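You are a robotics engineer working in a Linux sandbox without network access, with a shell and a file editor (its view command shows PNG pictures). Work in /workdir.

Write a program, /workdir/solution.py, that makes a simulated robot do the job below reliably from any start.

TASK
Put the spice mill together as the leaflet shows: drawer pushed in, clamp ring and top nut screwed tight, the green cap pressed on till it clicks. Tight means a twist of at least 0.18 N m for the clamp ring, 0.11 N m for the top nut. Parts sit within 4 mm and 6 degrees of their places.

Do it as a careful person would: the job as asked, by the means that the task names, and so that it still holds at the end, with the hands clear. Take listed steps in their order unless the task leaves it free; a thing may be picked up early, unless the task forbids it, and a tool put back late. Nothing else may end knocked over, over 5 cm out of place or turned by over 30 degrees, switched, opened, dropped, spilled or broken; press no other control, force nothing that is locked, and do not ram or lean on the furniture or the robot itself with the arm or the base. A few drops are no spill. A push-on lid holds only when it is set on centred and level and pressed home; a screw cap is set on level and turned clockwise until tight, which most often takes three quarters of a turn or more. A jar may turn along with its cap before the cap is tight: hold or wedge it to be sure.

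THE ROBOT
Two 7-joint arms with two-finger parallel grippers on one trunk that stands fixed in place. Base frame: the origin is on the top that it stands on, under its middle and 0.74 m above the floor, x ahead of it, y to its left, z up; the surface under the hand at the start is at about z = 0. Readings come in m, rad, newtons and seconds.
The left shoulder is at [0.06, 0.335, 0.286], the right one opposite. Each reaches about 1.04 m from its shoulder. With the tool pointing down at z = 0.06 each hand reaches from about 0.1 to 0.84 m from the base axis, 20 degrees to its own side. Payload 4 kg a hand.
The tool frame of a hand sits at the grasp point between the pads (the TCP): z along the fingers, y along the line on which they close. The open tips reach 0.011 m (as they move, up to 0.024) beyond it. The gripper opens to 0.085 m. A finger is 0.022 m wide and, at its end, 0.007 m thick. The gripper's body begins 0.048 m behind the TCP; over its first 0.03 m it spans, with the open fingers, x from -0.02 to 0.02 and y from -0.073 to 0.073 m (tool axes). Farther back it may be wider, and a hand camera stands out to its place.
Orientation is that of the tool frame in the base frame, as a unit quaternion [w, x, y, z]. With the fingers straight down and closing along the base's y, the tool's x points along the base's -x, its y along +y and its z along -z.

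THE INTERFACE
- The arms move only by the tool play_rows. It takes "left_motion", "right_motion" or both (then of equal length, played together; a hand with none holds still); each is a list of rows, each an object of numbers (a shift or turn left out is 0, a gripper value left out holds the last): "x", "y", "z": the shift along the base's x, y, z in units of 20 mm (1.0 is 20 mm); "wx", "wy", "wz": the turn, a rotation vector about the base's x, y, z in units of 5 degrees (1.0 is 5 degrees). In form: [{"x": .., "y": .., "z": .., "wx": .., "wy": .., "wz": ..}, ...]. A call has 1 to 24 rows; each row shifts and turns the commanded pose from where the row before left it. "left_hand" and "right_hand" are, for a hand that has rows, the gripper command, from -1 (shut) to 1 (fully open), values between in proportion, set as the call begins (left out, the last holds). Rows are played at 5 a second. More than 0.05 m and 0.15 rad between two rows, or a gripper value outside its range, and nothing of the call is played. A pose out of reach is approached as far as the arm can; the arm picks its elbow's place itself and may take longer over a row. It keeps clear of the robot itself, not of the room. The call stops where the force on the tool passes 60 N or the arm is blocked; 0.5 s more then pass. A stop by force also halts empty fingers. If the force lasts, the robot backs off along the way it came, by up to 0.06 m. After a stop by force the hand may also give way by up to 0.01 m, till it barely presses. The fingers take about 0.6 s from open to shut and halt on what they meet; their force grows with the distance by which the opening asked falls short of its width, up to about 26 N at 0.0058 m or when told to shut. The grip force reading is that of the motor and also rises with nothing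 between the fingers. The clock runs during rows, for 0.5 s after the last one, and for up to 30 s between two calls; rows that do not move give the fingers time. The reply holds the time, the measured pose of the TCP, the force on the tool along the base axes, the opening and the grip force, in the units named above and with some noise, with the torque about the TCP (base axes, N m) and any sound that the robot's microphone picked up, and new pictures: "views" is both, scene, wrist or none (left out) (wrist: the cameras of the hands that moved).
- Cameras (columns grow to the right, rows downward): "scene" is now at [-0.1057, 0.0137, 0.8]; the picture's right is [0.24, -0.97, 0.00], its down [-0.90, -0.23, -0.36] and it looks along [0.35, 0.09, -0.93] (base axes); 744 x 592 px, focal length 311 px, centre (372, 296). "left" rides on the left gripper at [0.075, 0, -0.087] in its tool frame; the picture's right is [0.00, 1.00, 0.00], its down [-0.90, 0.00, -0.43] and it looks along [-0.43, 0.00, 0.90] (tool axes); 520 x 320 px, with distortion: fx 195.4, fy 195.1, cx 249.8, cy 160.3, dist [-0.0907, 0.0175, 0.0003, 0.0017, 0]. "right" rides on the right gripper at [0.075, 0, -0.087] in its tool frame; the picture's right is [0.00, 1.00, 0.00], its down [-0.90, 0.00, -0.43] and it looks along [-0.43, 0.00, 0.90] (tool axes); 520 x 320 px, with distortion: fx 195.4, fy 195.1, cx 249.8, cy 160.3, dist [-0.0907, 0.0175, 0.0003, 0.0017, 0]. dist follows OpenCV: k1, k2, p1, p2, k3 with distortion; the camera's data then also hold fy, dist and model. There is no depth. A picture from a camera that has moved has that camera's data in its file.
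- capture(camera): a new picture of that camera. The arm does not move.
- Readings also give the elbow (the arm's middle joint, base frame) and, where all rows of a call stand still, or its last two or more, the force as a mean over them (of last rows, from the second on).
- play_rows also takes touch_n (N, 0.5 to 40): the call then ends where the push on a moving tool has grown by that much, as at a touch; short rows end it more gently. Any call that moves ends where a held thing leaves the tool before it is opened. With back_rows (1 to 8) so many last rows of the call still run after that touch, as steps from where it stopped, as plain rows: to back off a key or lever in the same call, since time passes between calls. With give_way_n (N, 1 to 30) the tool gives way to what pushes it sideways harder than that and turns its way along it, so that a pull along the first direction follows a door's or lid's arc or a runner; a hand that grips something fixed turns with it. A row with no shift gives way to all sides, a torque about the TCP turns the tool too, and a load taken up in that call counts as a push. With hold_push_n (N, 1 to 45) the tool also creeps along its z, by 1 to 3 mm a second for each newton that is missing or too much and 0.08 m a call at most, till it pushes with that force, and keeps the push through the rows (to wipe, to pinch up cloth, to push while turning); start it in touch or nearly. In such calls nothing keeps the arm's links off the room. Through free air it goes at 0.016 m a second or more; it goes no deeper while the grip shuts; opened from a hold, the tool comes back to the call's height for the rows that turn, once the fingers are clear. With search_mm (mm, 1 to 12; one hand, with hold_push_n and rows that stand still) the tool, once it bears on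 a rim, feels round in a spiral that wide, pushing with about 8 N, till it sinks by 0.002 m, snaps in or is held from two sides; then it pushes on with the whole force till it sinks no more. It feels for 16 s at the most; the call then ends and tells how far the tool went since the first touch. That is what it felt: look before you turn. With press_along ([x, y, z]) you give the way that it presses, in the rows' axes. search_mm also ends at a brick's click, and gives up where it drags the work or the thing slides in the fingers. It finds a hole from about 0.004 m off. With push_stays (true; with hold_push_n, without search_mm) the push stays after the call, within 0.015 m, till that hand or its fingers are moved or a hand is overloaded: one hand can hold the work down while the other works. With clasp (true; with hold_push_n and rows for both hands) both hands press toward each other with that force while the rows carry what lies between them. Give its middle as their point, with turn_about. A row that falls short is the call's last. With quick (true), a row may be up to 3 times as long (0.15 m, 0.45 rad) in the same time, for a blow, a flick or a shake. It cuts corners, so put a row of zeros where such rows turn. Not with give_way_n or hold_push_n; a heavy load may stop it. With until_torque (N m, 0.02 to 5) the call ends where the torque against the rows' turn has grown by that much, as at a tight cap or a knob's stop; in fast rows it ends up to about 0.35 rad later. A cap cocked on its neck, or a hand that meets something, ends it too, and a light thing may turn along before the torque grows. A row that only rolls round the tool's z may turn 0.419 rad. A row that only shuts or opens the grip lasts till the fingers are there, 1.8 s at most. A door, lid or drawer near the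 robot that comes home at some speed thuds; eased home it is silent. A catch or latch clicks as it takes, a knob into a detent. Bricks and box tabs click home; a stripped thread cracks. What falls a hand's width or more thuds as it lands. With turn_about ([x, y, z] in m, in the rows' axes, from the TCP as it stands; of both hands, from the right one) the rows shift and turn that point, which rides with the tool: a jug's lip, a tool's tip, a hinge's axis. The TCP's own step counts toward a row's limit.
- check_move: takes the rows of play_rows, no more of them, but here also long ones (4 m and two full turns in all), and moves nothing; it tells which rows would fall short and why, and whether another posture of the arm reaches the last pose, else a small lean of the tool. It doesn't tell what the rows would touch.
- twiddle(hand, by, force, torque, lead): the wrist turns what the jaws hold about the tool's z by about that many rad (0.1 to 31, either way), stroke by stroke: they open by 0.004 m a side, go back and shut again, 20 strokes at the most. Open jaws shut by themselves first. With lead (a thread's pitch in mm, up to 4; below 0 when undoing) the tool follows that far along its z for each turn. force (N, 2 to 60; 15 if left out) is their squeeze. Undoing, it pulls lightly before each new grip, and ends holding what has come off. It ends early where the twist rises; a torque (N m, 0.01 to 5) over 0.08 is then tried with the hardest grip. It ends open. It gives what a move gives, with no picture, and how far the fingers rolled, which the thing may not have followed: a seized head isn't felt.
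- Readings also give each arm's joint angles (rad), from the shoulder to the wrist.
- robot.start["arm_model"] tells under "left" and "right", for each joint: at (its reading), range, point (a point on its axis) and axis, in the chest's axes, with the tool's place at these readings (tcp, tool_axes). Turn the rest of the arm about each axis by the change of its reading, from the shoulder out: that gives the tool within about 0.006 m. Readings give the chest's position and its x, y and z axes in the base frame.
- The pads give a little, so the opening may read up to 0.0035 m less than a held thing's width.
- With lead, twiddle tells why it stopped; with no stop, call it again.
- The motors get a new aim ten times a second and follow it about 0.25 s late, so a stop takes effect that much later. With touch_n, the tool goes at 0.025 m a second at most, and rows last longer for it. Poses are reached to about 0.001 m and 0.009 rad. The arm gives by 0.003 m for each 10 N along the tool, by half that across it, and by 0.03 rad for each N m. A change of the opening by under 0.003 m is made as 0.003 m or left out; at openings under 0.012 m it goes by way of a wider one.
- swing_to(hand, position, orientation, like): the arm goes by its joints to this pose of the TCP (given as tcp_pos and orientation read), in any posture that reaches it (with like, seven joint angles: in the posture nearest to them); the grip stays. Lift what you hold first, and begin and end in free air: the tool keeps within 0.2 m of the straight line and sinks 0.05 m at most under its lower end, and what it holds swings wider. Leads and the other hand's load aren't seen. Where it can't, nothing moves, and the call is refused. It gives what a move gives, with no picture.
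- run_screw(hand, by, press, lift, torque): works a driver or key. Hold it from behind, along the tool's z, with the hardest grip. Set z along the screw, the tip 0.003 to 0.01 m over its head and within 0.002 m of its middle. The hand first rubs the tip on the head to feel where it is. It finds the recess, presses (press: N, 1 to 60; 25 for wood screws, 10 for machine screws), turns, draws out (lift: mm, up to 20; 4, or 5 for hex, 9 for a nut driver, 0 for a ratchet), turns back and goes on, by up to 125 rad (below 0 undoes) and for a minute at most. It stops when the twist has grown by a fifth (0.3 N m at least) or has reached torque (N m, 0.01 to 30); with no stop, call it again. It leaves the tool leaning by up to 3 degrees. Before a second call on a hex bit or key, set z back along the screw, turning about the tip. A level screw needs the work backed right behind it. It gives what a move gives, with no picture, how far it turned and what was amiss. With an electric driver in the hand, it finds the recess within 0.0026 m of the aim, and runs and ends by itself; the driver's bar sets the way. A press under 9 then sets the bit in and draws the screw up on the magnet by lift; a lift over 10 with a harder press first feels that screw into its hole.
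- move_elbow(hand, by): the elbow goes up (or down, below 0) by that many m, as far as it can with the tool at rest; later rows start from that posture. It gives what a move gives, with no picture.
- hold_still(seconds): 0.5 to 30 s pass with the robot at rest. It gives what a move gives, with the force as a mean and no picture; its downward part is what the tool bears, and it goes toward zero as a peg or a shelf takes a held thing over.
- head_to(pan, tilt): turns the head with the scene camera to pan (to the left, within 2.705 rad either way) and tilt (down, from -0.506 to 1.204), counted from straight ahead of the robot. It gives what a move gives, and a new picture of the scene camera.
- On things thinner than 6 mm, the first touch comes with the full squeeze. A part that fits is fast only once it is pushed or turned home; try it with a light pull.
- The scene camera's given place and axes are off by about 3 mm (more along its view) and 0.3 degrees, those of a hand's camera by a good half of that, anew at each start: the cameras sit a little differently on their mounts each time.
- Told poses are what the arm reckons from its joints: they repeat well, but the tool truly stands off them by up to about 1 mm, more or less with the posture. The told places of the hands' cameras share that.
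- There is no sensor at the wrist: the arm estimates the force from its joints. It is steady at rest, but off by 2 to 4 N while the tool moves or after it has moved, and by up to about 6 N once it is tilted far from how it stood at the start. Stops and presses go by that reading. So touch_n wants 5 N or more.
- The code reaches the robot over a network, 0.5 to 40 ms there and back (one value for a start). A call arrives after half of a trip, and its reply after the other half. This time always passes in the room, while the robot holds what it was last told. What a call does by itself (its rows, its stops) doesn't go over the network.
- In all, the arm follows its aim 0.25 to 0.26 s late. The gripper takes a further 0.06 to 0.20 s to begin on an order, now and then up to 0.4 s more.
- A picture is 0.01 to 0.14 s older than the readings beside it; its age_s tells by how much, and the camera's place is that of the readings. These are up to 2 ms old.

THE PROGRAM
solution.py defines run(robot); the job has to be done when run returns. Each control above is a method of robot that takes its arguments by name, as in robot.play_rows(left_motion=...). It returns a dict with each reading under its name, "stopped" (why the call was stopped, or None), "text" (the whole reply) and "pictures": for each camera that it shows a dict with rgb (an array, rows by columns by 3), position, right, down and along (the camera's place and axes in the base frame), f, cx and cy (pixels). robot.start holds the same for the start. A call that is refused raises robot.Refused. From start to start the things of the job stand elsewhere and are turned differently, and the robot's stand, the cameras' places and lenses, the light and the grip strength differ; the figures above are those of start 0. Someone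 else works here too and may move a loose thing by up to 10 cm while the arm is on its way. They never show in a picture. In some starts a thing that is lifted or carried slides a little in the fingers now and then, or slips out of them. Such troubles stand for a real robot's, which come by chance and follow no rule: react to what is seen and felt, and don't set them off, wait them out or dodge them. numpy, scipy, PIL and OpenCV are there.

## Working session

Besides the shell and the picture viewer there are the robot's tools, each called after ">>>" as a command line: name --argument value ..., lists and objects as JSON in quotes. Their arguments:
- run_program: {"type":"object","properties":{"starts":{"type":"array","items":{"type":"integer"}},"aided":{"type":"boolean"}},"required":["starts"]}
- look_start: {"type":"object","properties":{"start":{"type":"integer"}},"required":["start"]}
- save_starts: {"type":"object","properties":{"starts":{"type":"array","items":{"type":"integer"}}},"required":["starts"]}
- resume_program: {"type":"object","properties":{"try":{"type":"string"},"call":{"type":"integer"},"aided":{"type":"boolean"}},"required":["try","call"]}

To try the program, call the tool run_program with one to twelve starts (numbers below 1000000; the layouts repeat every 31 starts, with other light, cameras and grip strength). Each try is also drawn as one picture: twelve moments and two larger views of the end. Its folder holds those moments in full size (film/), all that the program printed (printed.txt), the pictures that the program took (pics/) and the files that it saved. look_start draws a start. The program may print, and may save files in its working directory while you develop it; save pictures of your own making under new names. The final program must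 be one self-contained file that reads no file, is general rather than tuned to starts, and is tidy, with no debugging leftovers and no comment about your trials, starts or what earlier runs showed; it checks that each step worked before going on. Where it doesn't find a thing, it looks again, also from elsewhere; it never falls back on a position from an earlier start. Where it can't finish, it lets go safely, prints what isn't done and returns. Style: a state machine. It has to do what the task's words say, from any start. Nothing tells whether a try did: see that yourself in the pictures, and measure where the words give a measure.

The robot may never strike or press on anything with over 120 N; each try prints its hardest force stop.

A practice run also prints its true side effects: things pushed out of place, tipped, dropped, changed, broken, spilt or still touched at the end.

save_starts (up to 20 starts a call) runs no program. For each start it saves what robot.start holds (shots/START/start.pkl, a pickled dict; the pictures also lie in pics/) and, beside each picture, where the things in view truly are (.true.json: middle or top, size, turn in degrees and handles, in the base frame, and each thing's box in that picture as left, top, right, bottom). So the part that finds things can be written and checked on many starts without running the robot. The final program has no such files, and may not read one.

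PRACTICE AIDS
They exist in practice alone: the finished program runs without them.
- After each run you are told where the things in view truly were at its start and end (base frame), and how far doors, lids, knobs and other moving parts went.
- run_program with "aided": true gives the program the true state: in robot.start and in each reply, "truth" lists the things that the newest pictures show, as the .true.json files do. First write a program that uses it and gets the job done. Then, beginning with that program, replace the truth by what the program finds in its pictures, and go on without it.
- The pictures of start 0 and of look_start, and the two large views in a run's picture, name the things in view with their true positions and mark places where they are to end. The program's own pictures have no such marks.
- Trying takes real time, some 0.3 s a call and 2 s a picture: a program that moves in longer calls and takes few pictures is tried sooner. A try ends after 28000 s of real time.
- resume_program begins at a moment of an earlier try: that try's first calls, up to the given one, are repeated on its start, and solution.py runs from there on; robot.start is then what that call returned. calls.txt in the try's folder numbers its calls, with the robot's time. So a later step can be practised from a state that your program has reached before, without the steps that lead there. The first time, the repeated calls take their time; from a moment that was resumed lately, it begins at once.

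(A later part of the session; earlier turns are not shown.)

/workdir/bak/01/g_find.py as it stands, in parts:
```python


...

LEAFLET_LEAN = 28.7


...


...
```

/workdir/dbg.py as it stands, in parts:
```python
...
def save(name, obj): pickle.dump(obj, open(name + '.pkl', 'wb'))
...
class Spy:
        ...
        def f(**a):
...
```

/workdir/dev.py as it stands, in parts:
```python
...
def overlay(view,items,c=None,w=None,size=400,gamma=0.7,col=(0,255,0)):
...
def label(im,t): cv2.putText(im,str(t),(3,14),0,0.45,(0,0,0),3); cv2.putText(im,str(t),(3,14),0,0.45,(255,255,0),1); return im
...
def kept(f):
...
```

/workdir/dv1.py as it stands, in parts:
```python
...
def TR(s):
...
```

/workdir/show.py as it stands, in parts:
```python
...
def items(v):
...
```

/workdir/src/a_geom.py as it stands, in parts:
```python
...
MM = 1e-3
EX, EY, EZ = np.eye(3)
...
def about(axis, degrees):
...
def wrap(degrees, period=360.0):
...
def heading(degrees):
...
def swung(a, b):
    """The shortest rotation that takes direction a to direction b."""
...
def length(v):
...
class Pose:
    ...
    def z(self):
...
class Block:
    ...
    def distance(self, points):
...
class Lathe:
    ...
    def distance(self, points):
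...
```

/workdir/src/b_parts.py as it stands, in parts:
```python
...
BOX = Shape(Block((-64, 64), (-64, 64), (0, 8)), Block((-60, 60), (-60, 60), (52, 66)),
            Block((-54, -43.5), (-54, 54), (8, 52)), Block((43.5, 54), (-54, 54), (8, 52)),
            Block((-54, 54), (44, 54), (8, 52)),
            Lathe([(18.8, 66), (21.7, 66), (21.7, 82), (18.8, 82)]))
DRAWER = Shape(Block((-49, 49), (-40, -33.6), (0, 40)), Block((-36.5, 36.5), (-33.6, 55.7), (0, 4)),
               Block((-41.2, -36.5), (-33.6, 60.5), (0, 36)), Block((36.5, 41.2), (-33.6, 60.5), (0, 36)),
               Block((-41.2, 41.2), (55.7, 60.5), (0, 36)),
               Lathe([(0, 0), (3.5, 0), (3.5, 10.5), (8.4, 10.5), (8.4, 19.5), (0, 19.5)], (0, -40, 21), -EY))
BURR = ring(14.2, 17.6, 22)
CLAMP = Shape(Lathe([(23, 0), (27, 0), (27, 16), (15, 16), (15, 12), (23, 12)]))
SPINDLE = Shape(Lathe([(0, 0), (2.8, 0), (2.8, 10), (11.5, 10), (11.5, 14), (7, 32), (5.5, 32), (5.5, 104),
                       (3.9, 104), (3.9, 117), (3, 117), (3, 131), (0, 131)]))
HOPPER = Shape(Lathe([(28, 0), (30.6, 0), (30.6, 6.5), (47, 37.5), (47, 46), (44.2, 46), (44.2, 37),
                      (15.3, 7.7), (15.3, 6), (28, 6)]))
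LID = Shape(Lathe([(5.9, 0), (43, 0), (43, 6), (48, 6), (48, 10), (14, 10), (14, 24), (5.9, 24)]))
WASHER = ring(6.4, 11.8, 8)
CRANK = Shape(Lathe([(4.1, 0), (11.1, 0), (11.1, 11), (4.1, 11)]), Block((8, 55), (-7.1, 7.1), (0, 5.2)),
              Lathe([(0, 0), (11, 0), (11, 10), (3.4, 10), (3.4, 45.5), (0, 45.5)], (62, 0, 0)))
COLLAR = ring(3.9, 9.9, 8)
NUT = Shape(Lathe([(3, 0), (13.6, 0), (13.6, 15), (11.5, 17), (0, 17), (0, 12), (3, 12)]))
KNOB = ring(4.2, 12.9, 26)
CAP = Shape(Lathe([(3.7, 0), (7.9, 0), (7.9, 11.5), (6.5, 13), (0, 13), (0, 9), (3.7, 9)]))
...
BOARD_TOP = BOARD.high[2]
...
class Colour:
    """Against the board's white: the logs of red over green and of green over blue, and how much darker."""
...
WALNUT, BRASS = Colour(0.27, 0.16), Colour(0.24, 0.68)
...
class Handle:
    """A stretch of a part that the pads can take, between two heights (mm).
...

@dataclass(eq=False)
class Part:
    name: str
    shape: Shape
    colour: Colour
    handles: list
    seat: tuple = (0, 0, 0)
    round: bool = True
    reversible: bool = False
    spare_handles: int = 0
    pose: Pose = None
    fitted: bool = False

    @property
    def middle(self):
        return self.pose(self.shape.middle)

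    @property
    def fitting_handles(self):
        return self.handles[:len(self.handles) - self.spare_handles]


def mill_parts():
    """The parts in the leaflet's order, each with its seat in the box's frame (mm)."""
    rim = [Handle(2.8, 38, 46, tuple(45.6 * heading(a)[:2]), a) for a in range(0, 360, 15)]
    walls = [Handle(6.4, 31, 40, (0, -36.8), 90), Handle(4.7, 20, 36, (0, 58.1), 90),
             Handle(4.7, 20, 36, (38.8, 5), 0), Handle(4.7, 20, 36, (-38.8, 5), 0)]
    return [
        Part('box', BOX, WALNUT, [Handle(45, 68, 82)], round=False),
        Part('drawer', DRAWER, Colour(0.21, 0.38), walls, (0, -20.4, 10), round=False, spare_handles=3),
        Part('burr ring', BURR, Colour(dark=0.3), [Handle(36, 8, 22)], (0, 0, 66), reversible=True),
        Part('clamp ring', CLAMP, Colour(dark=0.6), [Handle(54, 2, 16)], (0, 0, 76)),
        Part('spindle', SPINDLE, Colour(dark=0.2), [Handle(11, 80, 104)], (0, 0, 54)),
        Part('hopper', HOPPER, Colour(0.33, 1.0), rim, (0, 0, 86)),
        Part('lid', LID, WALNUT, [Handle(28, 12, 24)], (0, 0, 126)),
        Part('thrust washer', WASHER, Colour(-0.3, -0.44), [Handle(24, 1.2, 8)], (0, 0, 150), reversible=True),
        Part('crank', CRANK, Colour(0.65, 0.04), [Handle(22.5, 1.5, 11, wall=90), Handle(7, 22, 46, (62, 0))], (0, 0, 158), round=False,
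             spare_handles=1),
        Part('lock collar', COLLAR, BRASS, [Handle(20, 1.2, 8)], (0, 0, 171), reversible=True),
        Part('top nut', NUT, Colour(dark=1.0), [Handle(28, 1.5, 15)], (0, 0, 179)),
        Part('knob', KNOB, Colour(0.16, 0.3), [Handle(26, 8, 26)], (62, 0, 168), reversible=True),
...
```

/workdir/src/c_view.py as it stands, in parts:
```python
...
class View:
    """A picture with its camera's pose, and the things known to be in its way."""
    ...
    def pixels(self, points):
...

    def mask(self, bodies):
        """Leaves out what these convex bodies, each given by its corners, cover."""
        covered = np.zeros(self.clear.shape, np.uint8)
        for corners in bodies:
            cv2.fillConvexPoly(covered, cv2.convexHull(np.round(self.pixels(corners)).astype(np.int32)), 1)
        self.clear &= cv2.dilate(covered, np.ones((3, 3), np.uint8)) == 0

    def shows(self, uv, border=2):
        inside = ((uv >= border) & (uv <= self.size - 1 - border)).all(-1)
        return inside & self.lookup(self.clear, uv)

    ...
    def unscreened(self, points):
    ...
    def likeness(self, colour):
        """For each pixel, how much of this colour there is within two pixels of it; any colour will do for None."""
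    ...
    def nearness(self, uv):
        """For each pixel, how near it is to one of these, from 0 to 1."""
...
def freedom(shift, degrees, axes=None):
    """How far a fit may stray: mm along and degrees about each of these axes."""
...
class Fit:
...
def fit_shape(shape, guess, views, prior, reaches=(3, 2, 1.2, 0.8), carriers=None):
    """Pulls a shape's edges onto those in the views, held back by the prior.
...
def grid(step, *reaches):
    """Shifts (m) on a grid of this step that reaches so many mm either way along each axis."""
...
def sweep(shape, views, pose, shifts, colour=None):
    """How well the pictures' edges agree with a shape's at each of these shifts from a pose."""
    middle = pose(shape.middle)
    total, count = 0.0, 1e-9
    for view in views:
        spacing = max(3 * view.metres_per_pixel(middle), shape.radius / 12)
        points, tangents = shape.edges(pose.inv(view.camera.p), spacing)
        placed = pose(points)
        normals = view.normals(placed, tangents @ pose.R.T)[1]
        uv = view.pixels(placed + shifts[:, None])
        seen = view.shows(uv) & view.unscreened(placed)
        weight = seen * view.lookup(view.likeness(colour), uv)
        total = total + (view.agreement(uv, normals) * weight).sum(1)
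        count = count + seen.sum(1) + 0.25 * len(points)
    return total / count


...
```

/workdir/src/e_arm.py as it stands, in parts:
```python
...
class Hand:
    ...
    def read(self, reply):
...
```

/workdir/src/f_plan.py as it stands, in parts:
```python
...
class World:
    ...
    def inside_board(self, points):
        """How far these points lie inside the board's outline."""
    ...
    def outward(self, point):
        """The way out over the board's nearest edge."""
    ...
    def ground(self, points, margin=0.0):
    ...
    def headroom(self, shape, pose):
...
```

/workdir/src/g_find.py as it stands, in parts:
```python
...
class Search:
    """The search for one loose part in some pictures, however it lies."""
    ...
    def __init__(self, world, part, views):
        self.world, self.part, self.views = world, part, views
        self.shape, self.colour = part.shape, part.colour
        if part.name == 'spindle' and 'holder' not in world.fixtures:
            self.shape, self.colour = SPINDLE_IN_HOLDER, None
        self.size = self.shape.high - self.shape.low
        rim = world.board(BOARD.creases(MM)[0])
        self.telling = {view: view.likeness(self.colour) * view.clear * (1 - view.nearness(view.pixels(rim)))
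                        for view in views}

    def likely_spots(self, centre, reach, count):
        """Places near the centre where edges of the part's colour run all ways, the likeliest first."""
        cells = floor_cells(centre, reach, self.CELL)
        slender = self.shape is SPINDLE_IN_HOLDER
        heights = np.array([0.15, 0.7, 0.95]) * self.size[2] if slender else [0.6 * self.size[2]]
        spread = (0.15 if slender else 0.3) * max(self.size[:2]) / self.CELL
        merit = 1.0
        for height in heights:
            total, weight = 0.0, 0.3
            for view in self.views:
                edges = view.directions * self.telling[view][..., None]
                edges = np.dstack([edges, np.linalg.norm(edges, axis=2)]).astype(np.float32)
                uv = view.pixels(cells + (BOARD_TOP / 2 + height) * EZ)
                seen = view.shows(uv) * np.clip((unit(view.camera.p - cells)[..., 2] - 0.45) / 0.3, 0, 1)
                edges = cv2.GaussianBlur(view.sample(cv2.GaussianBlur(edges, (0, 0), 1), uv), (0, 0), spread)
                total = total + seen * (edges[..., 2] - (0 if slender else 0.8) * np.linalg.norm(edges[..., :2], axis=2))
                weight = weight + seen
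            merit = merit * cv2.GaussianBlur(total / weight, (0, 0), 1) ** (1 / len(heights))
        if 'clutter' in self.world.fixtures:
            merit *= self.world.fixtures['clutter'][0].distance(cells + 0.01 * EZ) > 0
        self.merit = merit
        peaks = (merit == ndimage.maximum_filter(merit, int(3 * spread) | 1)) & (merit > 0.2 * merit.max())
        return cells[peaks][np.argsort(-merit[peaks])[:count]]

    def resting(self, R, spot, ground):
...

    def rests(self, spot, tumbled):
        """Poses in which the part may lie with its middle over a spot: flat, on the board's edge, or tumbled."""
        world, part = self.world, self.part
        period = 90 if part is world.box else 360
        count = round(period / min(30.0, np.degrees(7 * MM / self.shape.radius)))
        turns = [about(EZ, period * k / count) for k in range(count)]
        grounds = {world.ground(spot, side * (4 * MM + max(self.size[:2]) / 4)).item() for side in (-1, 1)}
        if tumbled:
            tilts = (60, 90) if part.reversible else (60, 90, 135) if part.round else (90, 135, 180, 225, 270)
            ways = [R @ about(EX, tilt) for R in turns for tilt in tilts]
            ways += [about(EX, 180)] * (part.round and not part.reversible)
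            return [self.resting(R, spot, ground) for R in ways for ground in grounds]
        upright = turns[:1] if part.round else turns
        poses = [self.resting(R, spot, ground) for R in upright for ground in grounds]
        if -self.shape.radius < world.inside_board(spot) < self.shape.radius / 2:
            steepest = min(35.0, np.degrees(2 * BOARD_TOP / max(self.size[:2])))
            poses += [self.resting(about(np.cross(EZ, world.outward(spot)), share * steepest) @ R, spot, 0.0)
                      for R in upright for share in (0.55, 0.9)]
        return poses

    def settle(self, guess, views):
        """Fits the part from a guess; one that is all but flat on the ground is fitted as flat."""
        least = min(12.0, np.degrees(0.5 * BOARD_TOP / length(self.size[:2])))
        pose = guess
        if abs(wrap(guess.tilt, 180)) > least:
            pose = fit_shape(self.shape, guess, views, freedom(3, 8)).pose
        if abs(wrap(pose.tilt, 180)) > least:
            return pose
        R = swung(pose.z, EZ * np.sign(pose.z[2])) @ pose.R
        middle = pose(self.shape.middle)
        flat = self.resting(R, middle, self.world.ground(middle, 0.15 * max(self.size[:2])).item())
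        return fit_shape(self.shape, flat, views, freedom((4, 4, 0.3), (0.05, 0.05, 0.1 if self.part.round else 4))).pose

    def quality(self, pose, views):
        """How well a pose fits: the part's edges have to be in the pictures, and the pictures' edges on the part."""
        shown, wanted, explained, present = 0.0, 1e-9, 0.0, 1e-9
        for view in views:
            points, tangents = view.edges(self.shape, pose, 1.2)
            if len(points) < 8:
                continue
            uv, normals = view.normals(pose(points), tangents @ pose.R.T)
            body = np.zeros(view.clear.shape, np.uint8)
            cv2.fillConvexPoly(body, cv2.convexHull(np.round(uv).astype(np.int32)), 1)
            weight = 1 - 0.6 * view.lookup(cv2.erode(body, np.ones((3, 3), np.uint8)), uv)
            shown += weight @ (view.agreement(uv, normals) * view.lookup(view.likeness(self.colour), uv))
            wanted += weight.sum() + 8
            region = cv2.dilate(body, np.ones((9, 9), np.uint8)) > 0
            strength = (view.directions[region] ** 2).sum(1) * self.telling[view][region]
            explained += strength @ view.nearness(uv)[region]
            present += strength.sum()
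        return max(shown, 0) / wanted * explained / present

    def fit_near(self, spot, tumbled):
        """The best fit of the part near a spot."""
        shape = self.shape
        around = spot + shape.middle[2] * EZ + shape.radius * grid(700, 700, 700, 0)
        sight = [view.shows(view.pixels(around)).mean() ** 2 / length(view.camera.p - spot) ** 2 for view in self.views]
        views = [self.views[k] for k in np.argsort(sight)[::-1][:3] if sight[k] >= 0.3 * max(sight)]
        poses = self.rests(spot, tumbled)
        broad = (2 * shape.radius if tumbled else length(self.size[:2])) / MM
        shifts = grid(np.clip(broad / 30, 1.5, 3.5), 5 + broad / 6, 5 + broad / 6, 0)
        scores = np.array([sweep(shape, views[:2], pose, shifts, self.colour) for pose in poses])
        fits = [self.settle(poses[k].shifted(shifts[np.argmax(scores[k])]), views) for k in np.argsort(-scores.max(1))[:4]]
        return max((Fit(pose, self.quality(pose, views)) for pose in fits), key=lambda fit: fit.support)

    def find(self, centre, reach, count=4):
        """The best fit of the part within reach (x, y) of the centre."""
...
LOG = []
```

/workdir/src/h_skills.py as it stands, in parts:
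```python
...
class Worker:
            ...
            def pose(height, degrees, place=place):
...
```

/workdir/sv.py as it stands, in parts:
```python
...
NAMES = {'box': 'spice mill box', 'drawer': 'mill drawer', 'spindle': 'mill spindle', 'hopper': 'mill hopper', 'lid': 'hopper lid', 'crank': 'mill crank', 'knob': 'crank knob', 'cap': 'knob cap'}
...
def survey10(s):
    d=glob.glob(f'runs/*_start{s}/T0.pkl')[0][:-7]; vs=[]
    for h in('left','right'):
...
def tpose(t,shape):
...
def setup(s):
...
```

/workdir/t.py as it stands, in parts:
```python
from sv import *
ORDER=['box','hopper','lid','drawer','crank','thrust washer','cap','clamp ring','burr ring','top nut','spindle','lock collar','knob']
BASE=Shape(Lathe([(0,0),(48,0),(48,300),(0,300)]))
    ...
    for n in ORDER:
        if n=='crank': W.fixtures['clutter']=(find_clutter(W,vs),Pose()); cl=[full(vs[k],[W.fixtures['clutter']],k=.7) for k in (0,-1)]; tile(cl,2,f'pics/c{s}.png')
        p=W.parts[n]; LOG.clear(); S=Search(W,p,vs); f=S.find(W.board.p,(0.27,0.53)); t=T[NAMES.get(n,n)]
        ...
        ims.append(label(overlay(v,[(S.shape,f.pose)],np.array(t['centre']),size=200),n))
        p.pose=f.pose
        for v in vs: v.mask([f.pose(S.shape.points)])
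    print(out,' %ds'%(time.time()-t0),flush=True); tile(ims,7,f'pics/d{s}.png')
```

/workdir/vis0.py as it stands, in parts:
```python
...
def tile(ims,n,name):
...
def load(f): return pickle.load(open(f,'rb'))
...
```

View /workdir/pics/a.png

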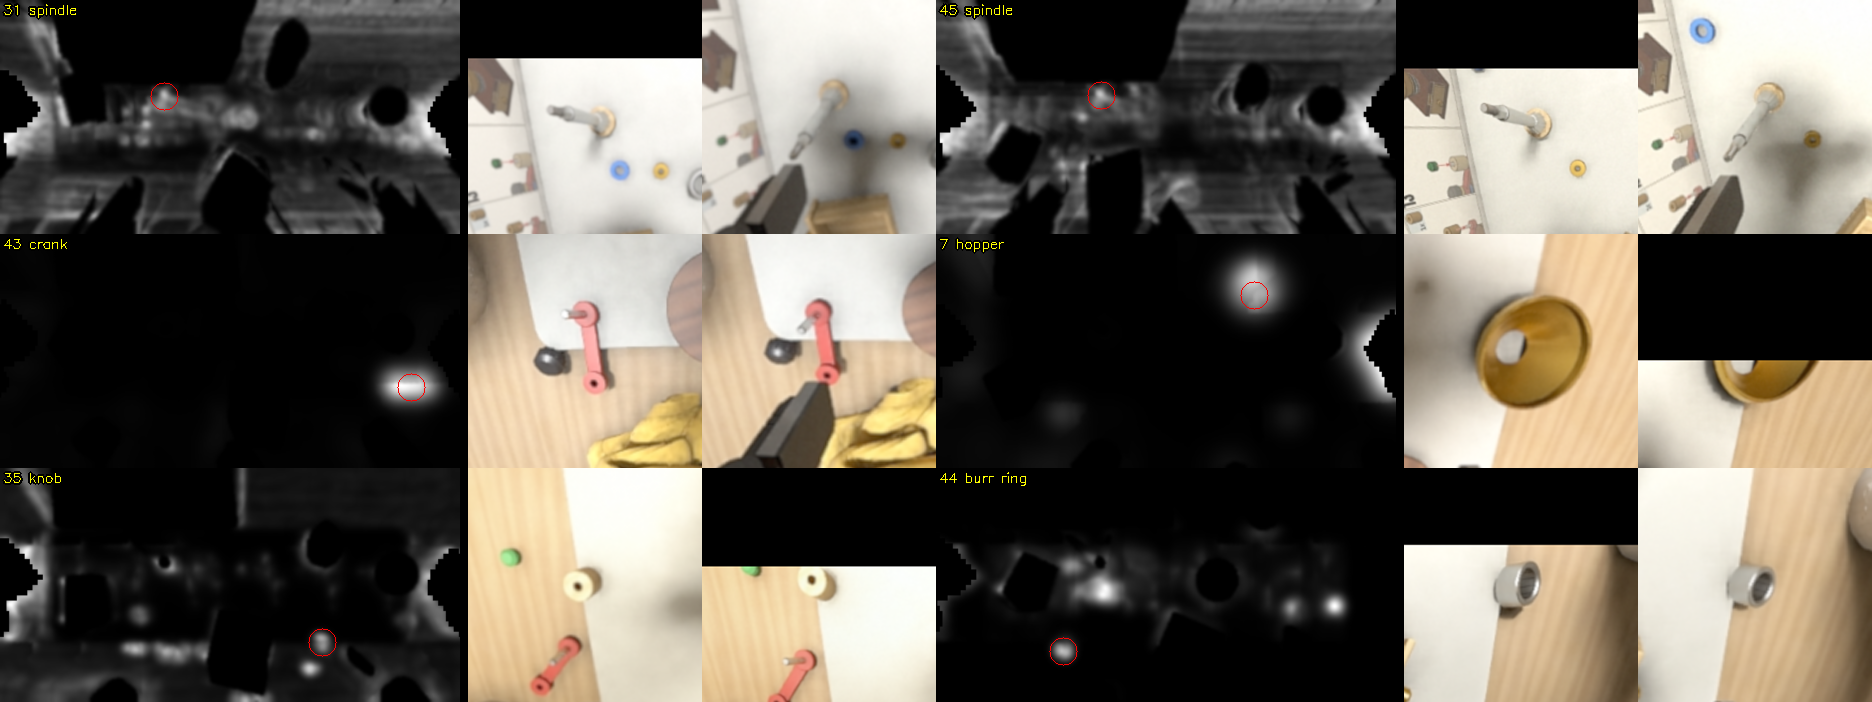

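```bash
cd /workdir; python3 - <<'EOF'
p='src/c_view.py'; s=open(p).read()
i=s.index('    def mask(self'); j=s.index('    def shows(')
s=s[:i]+'''    def covered(self, bodies):
        """The pixels that these convex bodies, each given by its corners, cover."""
        covered = np.zeros(self.clear.shape, np.uint8)
        for corners in bodies:
            cv2.fillConvexPoly(covered, cv2.convexHull(np.round(self.pixels(corners)).astype(np.int32)), 1)
        return cv2.dilate(covered, np.ones((3, 3), np.uint8)) > 0

    def mask(self, bodies):
        self.clear &= ~self.covered(bodies)

'''+s[j:]
open(p,'w').write(s)
p='src/g_find.py'; s=open(p).read()
s=s.replace('''        self.telling = {view: view.likeness(self.colour) * view.clear * (1 - view.nearness(view.pixels(rim)))
                        for view in views}
''','''        heaps = [block.corners for block in world.fixtures['clutter'][0].solids] if 'clutter' in world.fixtures else []
        self.telling = {view: view.likeness(self.colour) * (view.clear & ~view.covered(heaps))
                        * (1 - view.nearness(view.pixels(rim))) for view in views}
''')
s=s.replace('''        if 'clutter' in self.world.fixtures:
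            merit *= self.world.fixtures['clutter'][0].distance(cells + 0.01 * EZ) > 0
''','')
s=s.replace("5 + broad / 6, 5 + broad / 6","4 + broad / 4, 4 + broad / 4").replace("count=4","count=6")
s=s.replace("return max(shown, 0) / wanted * explained / present","return max(shown, 0) / wanted * explained / present * (1 if pose.tilt < 1 else 0.93 if pose.tilt < 40 else 0.85)")
open(p,'w').write(s)
s=open('t.py').read()
s=s.replace("if n=='crank':","if n=='box':")
s=s.replace("if n=='box': W.fix","if n=='hopper': W.fix")
open('t.py','w').write(s)
EOF
./both t.py "31 33 35 36 0 1 2" "40 43 44 45 5 7 13"
```

```text
31  box 23/3  hopp 20/3  [e4 t12/18 y0] lid 30/0  draw 28/14 cran 41/0  thru 56/0  cap 35/0  [e3 t0/180 y0] clam 42/18 burr 25/21 [e5 t0/0 y0] top  50/26 spin 26/29 [e268 t0/0 y0] lock 39/14 knob 46/19  88s
33  box 24/3  hopp 27/3  lid 44/0  draw 32/0  cran 56/0  thru 47/0  cap 36/0  clam 37/19 burr 34/25 top  21/19 [e6 t0/90 y0] spin 20/10 lock 38/11 knob 28/17  33s
35  box 24/3  hopp 51/0  lid 45/0  draw 18/12 cran 40/0  thru 38/0  cap 34/0  clam 21/28 [e402 t0/16 y0] burr 29/22 top  39/22 spin 20/7  lock 35/12 knob 47/16  65s
36  box 29/2  hopp 32/0  lid 44/0  draw 34/0  cran 48/0  thru 57/0  cap 44/0  clam 49/22 burr 48/23 top  22/18 [e3 t20/33 y0] spin 31/0  lock 40/10 knob 26/17  33s
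 0  box 22/3  hopp 18/4  [e5 t11/18 y0] lid 35/0  draw 33/0  cran 38/0  thru 61/0  cap 30/0  [e1 t0/180 y0] clam 41/15 burr 41/20 top  57/13 spin 27/6  lock 63/10 knob 38/16  33s
 1  box 32/0  hopp 56/0  lid 51/0  draw 29/13 cran 33/0  thru 37/0  cap 55/0  clam 31/29 burr 35/19 top  17/18 [e687 t136/0 y0] spin 18/12 lock 38/10 knob 41/27  48s
 2  box 29/1  hopp 31/0  lid 47/0  draw 36/0  cran 53/0  thru 41/0  [e9 t54/0 y0] cap 32/0  clam 32/9  burr 34/25 top  17/12 [e6 t0/90 y0] spin 28/8  lock 43/14 knob 25/22  24s
40  box 24/2  hopp 54/0  lid 45/0  draw 32/0  cran 43/0  thru 51/0  cap 58/0  clam 34/38 [e352 t134/14 y0] burr 29/25 top  60/24 spin 27/8  lock 38/10 knob 49/15  35s
43  box 26/1  hopp 46/0  lid 44/0  draw 25/16 cran 50/0  thru 46/0  cap 29/0  [e2 t0/90 y0] clam 31/36 [e266 t135/0 y0] burr 27/31 [e245 t60/0 y0] top  21/25 [e312 t134/33 y0] spin 22/12 lock 40/10 knob 40/24  67s
44  box 22/3  hopp 24/5  [e8 t0/14 y0] lid 44/0  draw 38/0  cran 50/0  thru 60/0  cap 33/0  [e3 t0/134 y0] clam 54/17 burr 17/29 [e194 t0/29 y0] top  47/13 spin 36/0  lock 61/12 knob 43/17  34s
45  box 27/1  hopp 55/0  lid 42/0  draw 40/0  cran 42/0  [e4 t5/0 y0] thru 58/0  cap 42/0  clam 38/31 burr 35/21 top  54/21 spin 33/0  lock 61/8  knob 35/16  34s
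 5  box 17/2  hopp 33/0  lid 44/0  draw 29/16 cran 53/0  thru 55/0  cap 40/0  clam 44/9  burr 37/24 top  19/25 [e464 t0/33 y0] spin 26/20 lock 39/15 knob 23/17  49s
 7  box 28/3  hopp 52/0  lid 50/0  draw  0/9  [e23 t0/0 y-179] cran 30/0  thru 50/0  cap 53/0  clam 48/30 burr 39/26 top  54/25 spin 26/29 [e269 t0/0 y0] lock 47/35 knob 47/22  74s
13  box 21/2  hopp 30/0  lid 44/0  draw 33/0  cran 48/0  thru 53/0  cap 31/0  [e2 t0/134 y0] clam 41/16 burr 15/25 [e200 t95/29 y0] top  44/10 spin 25/16 lock 61/13 knob 42/20  33s
```

```bash
cd /workdir; cp -r src bak/02
python3 - <<'EOF'
s=open('t.py').read()
s=s.replace("        p.pose=f.pose\n","""        if false>0.7*true:
            g=max([g for g in LOG if err(g)>25],key=lambda g:g.support); c=g.pose(S.shape.middle)
            for i,v in enumerate(g.views[:2]): Image.fromarray(label(overlay(v,[(S.shape,g.pose)],c,size=170),'%d %s %d/%d'%(s,n[:4],false*100,true*100))).save(f'pics/fp_{s}_{n[:4]}{i}.png')
        p.pose=f.pose
""")
open('t.py','w').write(s)
p='src/g_find.py'; s=open(p).read()
s=s.replace("        return max((Fit(pose, self.quality(pose, views)) for pose in fits), key=lambda fit: fit.support)","        f = max((Fit(pose, self.quality(pose, views)) for pose in fits), key=lambda fit: fit.support); f.views = views\n        return f")
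open(p,'w').write(s)
EOF
rm -f pics/fp_*; ./both t.py "31 35 1" "40 43 7 13" >/dev/null; python3 -c "
from dev import *
tile([np.array(Image.open(f)) for f in sorted(glob.glob('pics/fp_*'))],8,'pics/a.png')"
```

```text
(no output)
```

View /workdir/pics/a.png

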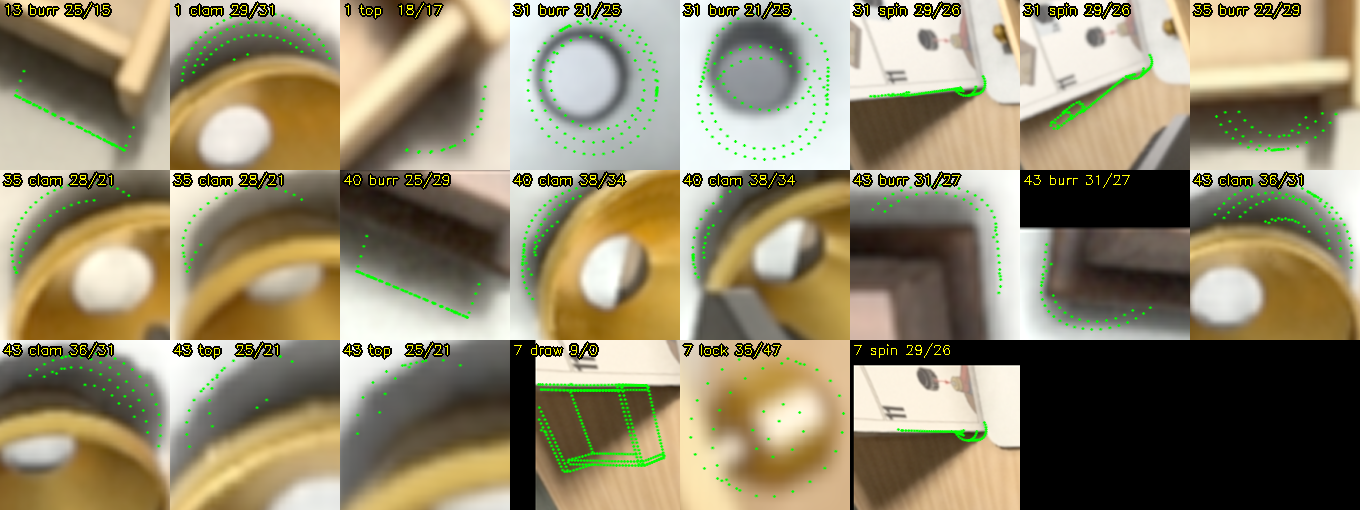

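```bash
cd /workdir; python3 - <<'EOF'
p='src/g_find.py'; s=open(p).read()
s=s.replace("        return max(shown, 0) / wanted * explained / present * (1 if pose.tilt < 1 else 0.93 if pose.tilt < 40 else 0.85)",
"""        whole = max(self.sight(view, pose) for view in views)
        usual = 1 if pose.tilt < 1 else 0.95 if pose.tilt < 40 else 0.88
        return max(shown, 0) / wanted * explained / present * min(1, whole + 0.1) ** 1.5 * usual""")
s=s.replace('''    def quality(self''','''    def sight(self, view, pose):
        """The share of the part that is in a picture and not behind anything."""
        points = pose(self.shape.points[::3])
        return (view.shows(view.pixels(points)) & view.unscreened(points)).mean()

    def quality(self''')
s=s.replace('''        around = spot + shape.middle[2] * EZ + shape.radius * grid(700, 700, 700, 0)
        sight = [view.shows(view.pixels(around)).mean() ** 2 / length(view.camera.p - spot) ** 2 for view in self.views]
''','''        upright = self.resting(np.eye(3), spot, BOARD_TOP / 2)
        sight = [self.sight(view, upright) ** 3 / length(view.camera.p - spot) ** 2 for view in self.views]
''')
open(p,'w').write(s)
p='src/c_view.py'; s=open(p).read()
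s=s.replace("count = count + seen.sum(1) + 0.25 * len(points)","count = count + 0.7 * seen.sum(1) + 0.4 * len(points)")
open(p,'w').write(s)
EOF
rm -f pics/fp_*; ./both t.py "31 33 35 36 0 1 2" "40 43 44 45 5 7 13"
```

```text
31  box 25/3  hopp 17/3  [e4 t12/18 y0] lid 30/0  draw 28/5  cran 41/0  thru 56/0  cap 35/0  [e3 t0/180 y0] clam 42/9  burr 25/21 [e5 t0/0 y0] top  50/9  spin 26/8  lock 39/14 knob 46/13  75s
33  box 24/3  hopp 28/3  lid 44/0  draw 32/0  cran 56/0  thru 47/0  cap 36/0  clam 37/12 burr 34/10 top  21/10 [e6 t0/90 y0] spin 23/8  lock 38/12 knob 28/18  31s
35  box 24/4  hopp 51/0  lid 45/0  draw 18/6  cran 40/0  thru 39/0  cap 34/0  clam 19/9  burr 29/16 top  39/6  spin 20/7  lock 35/12 knob 47/8   61s
36  box 29/2  hopp 33/0  lid 44/0  draw 34/0  cran 48/0  thru 57/0  cap 44/0  clam 49/14 burr 48/12 top  23/6  [e4 t148/33 y0] spin 31/0  lock 40/10 knob 27/14  27s
 0  box 20/3  hopp 19/4  [e5 t11/18 y0] lid 35/0  draw 33/0  cran 38/0  thru 61/0  cap 30/0  [e1 t0/180 y0] clam 41/8  burr 41/18 top  57/7  spin 27/5  lock 63/8  knob 38/16  28s
 1  box 32/0  hopp 56/0  lid 51/0  draw 29/6  cran 33/0  thru 37/0  [e9 t61/0 y0] cap 55/0  clam 31/9  burr 35/20 top  17/9  spin 18/5  lock 38/10 knob 41/14  36s
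 2  box 29/1  hopp 32/0  lid 47/0  draw 36/0  cran 53/0  thru 42/0  [e9 t54/0 y0] cap 32/0  clam 32/10 burr 33/10 top  17/12 [e4 t13/90 y0] spin 28/8  lock 43/15 knob 26/23  21s
40  box 24/2  hopp 54/0  lid 45/0  draw 32/0  cran 44/0  thru 51/0  cap 58/0  clam 35/10 burr 29/19 top  60/7  spin 27/7  lock 38/10 knob 49/14  29s
43  box 26/2  hopp 46/0  lid 44/0  draw 25/8  cran 50/0  thru 46/0  cap 29/0  [e2 t0/90 y0] clam 31/13 burr 27/13 [e7 t15/0 y0] top  21/10 [e8 t0/33 y0] spin 22/8  lock 40/10 knob 40/18  64s
44  box 22/4  hopp 24/5  [e8 t0/14 y0] lid 44/0  draw 38/0  cran 50/0  thru 60/0  cap 33/0  [e3 t139/134 y0] clam 54/12 burr 18/19 [e642 t0/29 y0] top   0/9  [e643 t90/0 y0] spin 34/0  lock 61/13 knob 43/11  32s
45  box 32/0  hopp 51/0  lid 42/0  draw 40/0  cran 43/0  [e4 t5/0 y0] thru 58/0  cap 42/0  clam 38/14 burr 35/20 top  54/10 spin 33/0  lock 61/8  knob 35/14  25s
 5  box 17/2  hopp 34/0  lid 44/0  draw 29/5  cran 53/0  thru 55/0  cap 40/0  clam 44/10 burr 45/19 top  20/11 [e4 t145/33 y0] spin 26/8  lock 39/16 knob 24/11  44s
 7  box 28/5  hopp 52/0  lid 50/0  draw  0/9  [e23 t0/0 y-179] cran 33/0  thru 50/0  cap 53/0  clam 48/8  burr 39/19 top  54/7  spin 25/6  lock 47/35 knob 47/17  62s
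13  box 33/0  hopp 30/0  lid 44/0  draw 33/0  cran 48/0  thru 53/0  cap 31/0  [e2 t0/134 y0] clam 41/13 burr 15/17 [e638 t0/29 y0] top   0/8  [e650 t88/0 y0] spin 25/13 lock 61/16 knob 42/13  21s
```

```bash
cd /workdir; python3 - <<'EOF'
p='src/b_parts.py'; s=open(p).read()
i=s.index('@dataclass(eq=False)\nclass Part:')
s=s[:i]+'''@dataclass(eq=False)
class Part:
    """A part of the mill: `seat` is its place in the box's frame (mm), `tumbles` the tilts it may fall into."""
    name: str
    shape: Shape
    colour: Colour
    handles: list
    seat: tuple = (0, 0, 0)
    tumbles: tuple = ()
    round: bool = True
    spare_handles: int = 0
    pose: Pose = None
    fitted: bool = False

    @property
    def reversible(self):
        return self.tumbles == (90,)

    @property
    def middle(self):
        return self.pose(self.shape.middle)

    @property
    def fitting_handles(self):
        return self.handles[:len(self.handles) - self.spare_handles]


def mill_parts():
    """The parts in the leaflet's order."""
    rim = [Handle(2.8, 38, 46, tuple(45.6 * heading(a)[:2]), a) for a in range(0, 360, 15)]
    walls = [Handle(6.4, 31, 40, (0, -36.8), 90), Handle(4.7, 20, 36, (0, 58.1), 90),
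             Handle(4.7, 20, 36, (38.8, 5), 0), Handle(4.7, 20, 36, (-38.8, 5), 0)]
    hub_and_pin = [Handle(22.5, 1.5, 11, wall=90), Handle(7, 22, 46, (62, 0))]
    return [
        Part('box', BOX, WALNUT, [Handle(45, 68, 82)], round=False),
        Part('drawer', DRAWER, Colour(0.21, 0.38), walls, (0, -20.4, 10), (90, 180, 270), False, spare_handles=3),
        Part('burr ring', BURR, Colour(dark=0.3), [Handle(36, 8, 22)], (0, 0, 66), (90,)),
        Part('clamp ring', CLAMP, Colour(dark=0.6), [Handle(54, 2, 16)], (0, 0, 76), (90, 180)),
        Part('spindle', SPINDLE, Colour(dark=0.2), [Handle(11, 80, 104)], (0, 0, 54), (94,)),
        Part('hopper', HOPPER, Colour(0.33, 1.0), rim, (0, 0, 86), (66, 180)),
        Part('lid', LID, WALNUT, [Handle(28, 12, 24)], (0, 0, 126), (158, 180)),
        Part('thrust washer', WASHER, Colour(-0.3, -0.44), [Handle(24, 1.2, 8)], (0, 0, 150), (90,)),
        Part('crank', CRANK, Colour(0.65, 0.04), hub_and_pin, (0, 0, 158), (95, 265), False, spare_handles=1),
        Part('lock collar', COLLAR, BRASS, [Handle(20, 1.2, 8)], (0, 0, 171), (90,)),
        Part('top nut', NUT, Colour(dark=1.0), [Handle(28, 1.5, 15)], (0, 0, 179), (90, 180)),
        Part('knob', KNOB, Colour(0.16, 0.3), [Handle(26, 8, 26)], (62, 0, 169), (90,)),
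        Part('cap', CAP, Colour(-0.44, 0.42), [Handle(16, 1.5, 11)], (62, 0, 196), (90, 135, 180)),
    ]
'''
open(p,'w').write(s)
p='src/g_find.py'; s=open(p).read()
i=s.index('    def rests(self'); j=s.index('    def sight(self')
s=s[:i]+'''    def rests(self, spot, tumbled):
        """Poses in which the part may lie with its middle over a spot: flat, on the board's edge, or tumbled."""
        world, part = self.world, self.part
        period = 90 if part is world.box else 360
        count = round(period / min(20.0, np.degrees(7 * MM / self.shape.radius)))
        turns = [about(EZ, period * k / count) for k in range(count)]
        grounds = {world.ground(spot, side * (4 * MM + self.foot / 4)).item() for side in (-1, 1)}
        if tumbled:
            return [self.resting(R @ about(EX, tilt), spot, ground) for tilt in part.tumbles for ground in grounds
                    for R in (turns[:1] if part.round and tilt == 180 else turns)]
        upright = turns[:1] if part.round else turns
        poses = [self.resting(R, spot, ground) for R in upright for ground in grounds]
        if -self.shape.radius < world.inside_board(spot) < self.shape.radius / 2:
            steepest = min(40.0, np.degrees(2 * BOARD_TOP / self.foot))
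            poses += [self.resting(about(np.cross(EZ, world.outward(spot)), share * steepest) @ R, spot, 0.0)
                      for R in upright for share in ((0.5, 0.75, 1) if part.round else (0.6,))]
        return poses

    def settle(self, guess, views):
        """Fits the part from a guess; one that is all but flat on the ground is fitted as flat."""
        least = min(12.0, np.degrees(0.4 * BOARD_TOP / self.foot))
        pose = guess
        if abs(wrap(guess.tilt, 180)) > least:
            by_edge = abs(self.world.inside_board(guess(self.shape.middle))) < self.shape.radius
            prior = freedom(3, 8) if by_edge else freedom((3, 3, 1), (2, 2, 12))
            pose = fit_shape(self.shape, guess, views, prior).pose
        if abs(wrap(pose.tilt, 180)) > least:
            return pose
        R = swung(pose.z, EZ * np.sign(pose.z[2])) @ pose.R
        middle = pose(self.shape.middle)
        flat = self.resting(R, middle, self.world.ground(middle, 0.15 * self.foot).item())
        return fit_shape(self.shape, flat, views, freedom((4, 4, 0.3), (0.05, 0.05, 0.1 if self.part.round else 4))).pose

    def plausibility(self, pose):
        """Parts mostly stand flat, and they neither hover nor sink into the board."""
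        points = pose(self.shape.points)
        sunk = np.minimum(BOARD_TOP - points[:, 2], self.world.inside_board(points)).max()
        astray = max(0.0, sunk - 2 * MM, self.world.headroom(self.shape, pose) - 2 * MM)
        return (1 if pose.tilt < 1 else 0.95) / (1 + (astray / (4 * MM)) ** 2)

'''+s[j:]
s=s.replace("        usual = 1 if pose.tilt < 1 else 0.95 if pose.tilt < 40 else 0.88\n","").replace("** 1.5 * usual","** 1.5 * self.plausibility(pose)")
s=s.replace("        rim = world.board(","        self.foot = np.ptp(self.shape.points[self.shape.points[:, 2] < 12 * MM * (not part.round) + MM], axis=0).max()\n        rim = world.board(")
s=s.replace("np.argsort(-scores.max(1))[:4]]","np.argsort(-scores.max(1))[:6]]")
open(p,'w').write(s)
s=open('t.py').read()
s=s.replace("'clamp ring','burr ring','top nut'","'clamp ring','top nut','burr ring'")
open('t.py','w').write(s)
EOF
cat > t3.py <<'EOF'
from sv import *
ims=[]
for s in map(int,sys.argv[1:]):
    vs,T,W=setup(s); d=glob.glob(f'runs/*_start{s}/T0.pkl')[0][:-7]
    for n,p in W.parts.items():
        cs=[kept(f) for f in sorted(glob.glob(f'{d}/cu_{n}?.pkl'))]
        if not cs: continue
        t=T[NAMES.get(n,n)]
        for v in cs:
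            v.white=min(vs,key=lambda u:abs(u.focal[0]-v.focal[0])).white
            v.screens=[(q.shape,tpose(T[NAMES.get(m,m)],q.shape)) for m,q in W.parts.items() if m!=n]
        o='%d %-6s true %3d'%(s,n[:6],t['tilt'])
        for use in ([cs[:1],cs] if len(cs)>1 else [cs]):
            t0=time.time(); LOG.clear(); S=Search(W,p,use); f=S.find(np.array(t['centre']),(0.04,0.04),2)
            o+=' | t%3d e%s q%2d alt %s %.1fs'%(f.pose.tilt,np.round((f.pose(p.shape.middle)-t['centre'])*1e3).astype(int),f.support*100,[(int(g.pose.tilt),int(g.support*100)) for g in LOG if g is not f][:2],time.time()-t0)
        print(o)
        if n in('cap','top nut'):
            for v in cs: Image.fromarray(np.vstack([label(overlay(v,it,np.array(t['centre']),0.04,130),'%d %d/%d'%(s,f.pose.tilt,t['tilt'])) for it in ([],[(p.shape,f.pose)])])).save(f'pics/fp_{n[:3]}{s}_{v.name[-1]}.png')
EOF
rm -f pics/fp_*; ./both t3.py "31 33 35 36" "40 43 44 45"; python3 -c "
from dev import *
tile([np.array(Image.open(f)) for f in sorted(glob.glob('pics/fp_*'))],9,'pics/a.png')"
```

```text
31 box    true   6 | t  5 e[1 1 0] q25 alt [] 1.2s | t  5 e[1 0 0] q24 alt [] 2.1s
31 hopper true  18 | t 21 e[ 2  2 -1] q34 alt [] 0.2s | t 17 e[ 1  1 -3] q30 alt [] 0.3s
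31 top nu true   0 | t  0 e[ 3  1 -1] q36 alt [(179, 26)] 0.2s
31 cap    true 180 | t179 e[1 3 0] q19 alt [(0, 12)] 0.1s | t179 e[ 2  0 -1] q15 alt [(0, 12)] 0.3s
33 hopper true  16 | t 65 e[ 8 -5  9] q14 alt [(0, 10)] 0.7s | t  0 e[ 3 -2 -7] q10 alt [(65, 8)] 1.3s
33 crank  true   0 | t  0 e[-58 -27   0] q21 alt [] 0.3s
33 knob   true  90 | t  0 e[11 12  0] q 6 alt [(0, 4), (89, 5)] 0.3s | t 90 e[ 0 -1  0] q 8 alt [(0, 7), (0, 4)] 0.5s
33 cap    true   0 | t134 e[ 2 -4  2] q 3 alt [(0, 3)] 0.2s
35 clamp  true  16 | t  0 e[-1 -3 -7] q16 alt [(179, 11)] 0.3s | t 12 e[-2  0 -2] q22 alt [(179, 5)] 0.8s
35 top nu true   0 | t 89 e[11  8  5] q 4 alt [(0, 1)] 0.2s
35 knob   true   0 | t  0 e[0 2 0] q31 alt [(0, 7), (87, 17)] 0.3s
35 cap    true   0 | t134 e[-1  2  2] q 3 alt [(0, 2)] 0.2s
36 hopper true  16 | t 62 e[ 8 -6  7] q15 alt [(0, 7)] 0.7s | t 66 e[10 -7  9] q 6 alt [(0, 5)] 1.4s
36 crank  true   0 | t  0 e[ -3 -62   0] q18 alt [(0, 14)] 0.7s
36 top nu true  33 | t 86 e[ 21 -10  11] q 5 alt [(0, 2), (31, 2)] 0.4s | t 88 e[26 13 11] q 3 alt [(0, 1)] 0.3s
36 knob   true  90 | t 90 e[6 3 0] q12 alt [(0, 10), (0, 6)] 0.3s | t 90 e[ 1 -3  0] q12 alt [(0, 8), (0, 5)] 0.5s
36 cap    true   0 | t134 e[3 2 2] q 8 alt [(0, 8)] 0.2s
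40 clamp  true  14 | t 17 e[-2  1  0] q18 alt [(91, 12)] 0.4s | t 89 e[26  5 27] q 6 alt [(0, 3)] 1.2s
40 crank  true  12 | t 11 e[-3  1 -2] q27 alt [] 0.8s | t  0 e[-57 -14  -8] q 9 alt [(0, 8), (92, 2)] 5.4s
40 top nu true   0 | t  0 e[2 0 0] q33 alt [(0, 7), (179, 26)] 0.3s
40 knob   true   0 | t  0 e[-1  1  0] q29 alt [(90, 15)] 0.2s
40 cap    true   0 | t135 e[-1 -1  2] q22 alt [(0, 20)] 0.1s
44 box    true   8 | t  7 e[ 0  2 -1] q28 alt [] 1.2s | t  7 e[-1  1 -2] q20 alt [] 2.3s
44 hopper true  14 | t  0 e[ 2  0 -7] q28 alt [] 0.1s | t  0 e[ 3  0 -7] q27 alt [] 0.1s
44 crank  true   0 | t  8 e[-28  29  -9] q14 alt [(0, 10), (93, 7)] 2.0s
44 top nu true   0 | t 90 e[3 7 5] q14 alt [(0, 14)] 0.2s
44 knob   true   0 | t  0 e[0 3 0] q35 alt [(89, 19)] 0.2s
44 cap    true 134 | t135 e[1 1 1] q 2 alt [(0, 0)] 0.2s
45 box    true   7 | t  7 e[-1  2  1] q29 alt [] 1.3s | t  6 e[0 1 2] q26 alt [] 2.4s
45 top nu true   0 | t  0 e[ 0 -1  0] q24 alt [(0, 10), (179, 19)] 0.3s
45 knob   true   0 | t  0 e[ 1 -1  0] q38 alt [(89, 26)] 0.2s
45 cap    true   0 | t179 e[ 0  1 -1] q15 alt [(0, 14)] 0.3s
```

View /workdir/pics/a.png

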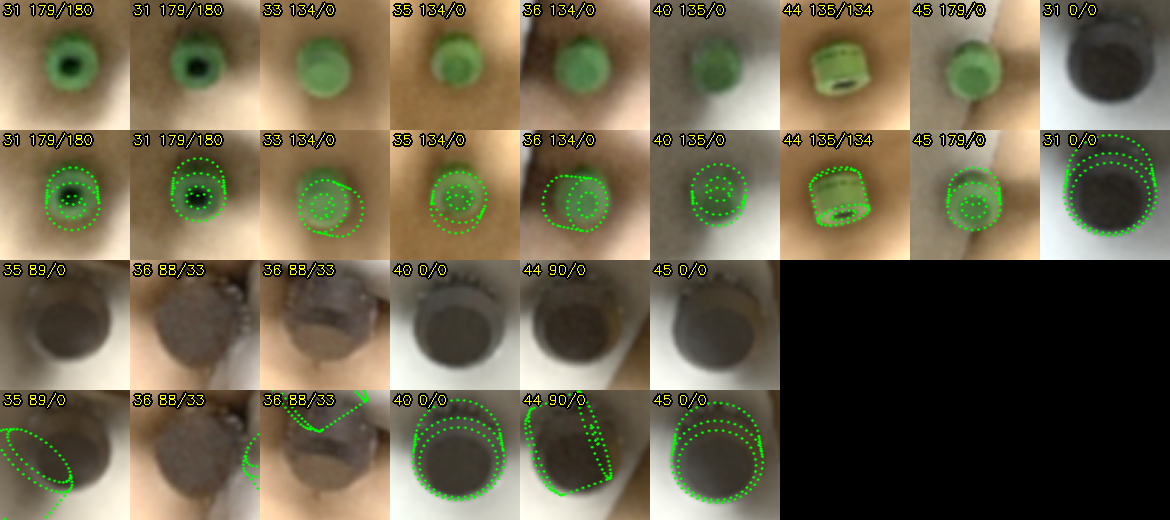

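```bash
cd /workdir; ls runs/007_start0/*.pkl runs/006*/*.pkl | tr '\n' ' '; cat > t2.py <<'EOF'
from sv import *
ims=[]
T=TR(0); t=T['knob cap']; print(t, TR(13)['knob cap'], TR(12)['knob cap'])
for f in ('runs/007_start0/cap0.pkl','runs/007_start0/cap1.pkl'):
    o=load(f); v=View(o[0] if isinstance(o,tuple) else o); ims.append(overlay(v,[],np.array(t['centre']),0.03,300))
for f in ('cap_done','press12'):
    v=kept('runs/027_start10/'+f); ims.append(overlay(v,[],np.array(v.d['T']['knob cap']['centre']),0.04,300))
for s in (33,35,36,43,44,45):
    vs,T,W=setup(s); c=np.array(T['knob cap']['centre'])
    for v in sorted(vs,key=lambda v:length(v.camera.p-c)+(not v.shows(v.pixels(c))))[:1]: ims.append(label(overlay(v,[],c,0.03,300),'%d %d'%(s,T['knob cap']['tilt'])))
tile(ims,5,'pics/a.png')
EOF
python3 t2.py
```

```text
runs/006_start11/burr0.pkl runs/006_start11/burr1.pkl runs/006_start11/burr2.pkl runs/006_start11/burr3.pkl runs/006_start11/clamp0.pkl runs/006_start11/clamp1.pkl runs/006_start11/clamp2.pkl runs/006_start11/clamp3.pkl runs/006_start11/spindle0.pkl runs/006_start11/spindle1.pkl runs/006_start11/spindle2.pkl runs/006_start11/spindle3.pkl runs/006_start13/crank0.pkl runs/006_start13/crank1.pkl runs/006_start13/crank2.pkl runs/006_start13/crank3.pkl runs/006_start13/knob0.pkl runs/006_start13/knob1.pkl runs/006_start13/knob2.pkl runs/006_start13/knob3.pkl runs/006_start13/lid0.pkl runs/006_start13/lid1.pkl runs/006_start13/lid2.pkl runs/006_start13/lid3.pkl runs/006_start13/nut0.pkl runs/006_start13/nut1.pkl runs/006_start13/nut2.pkl runs/006_start13/nut3.pkl runs/007_start0/cap0.pkl runs/007_start0/cap1.pkl {'name': 'knob cap', 'centre': [0.167, -0.113, 0.007], 'size': [0.016, 0.016, 0.013], 'yaw': 119.0, 'tilt': 180, 'foot_top_z': [0.0, 0.013], 'box': [230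, -2, 239, 8]} {'name': 'knob cap', 'centre': [0.163, -0.216, 0.008], 'size': [0.016, 0.016, 0.013], 'yaw': 80.0, 'tilt': 134, 'foot_top_z': [-0.003, 0.019]} {'name': 'knob cap', 'centre': [0.141, -0.207, 0.008], 'size': [0.016, 0.016, 0.013], 'yaw': -90.0, 'tilt': 90, 'foot_top_z': [-0.002, 0.017]}
```

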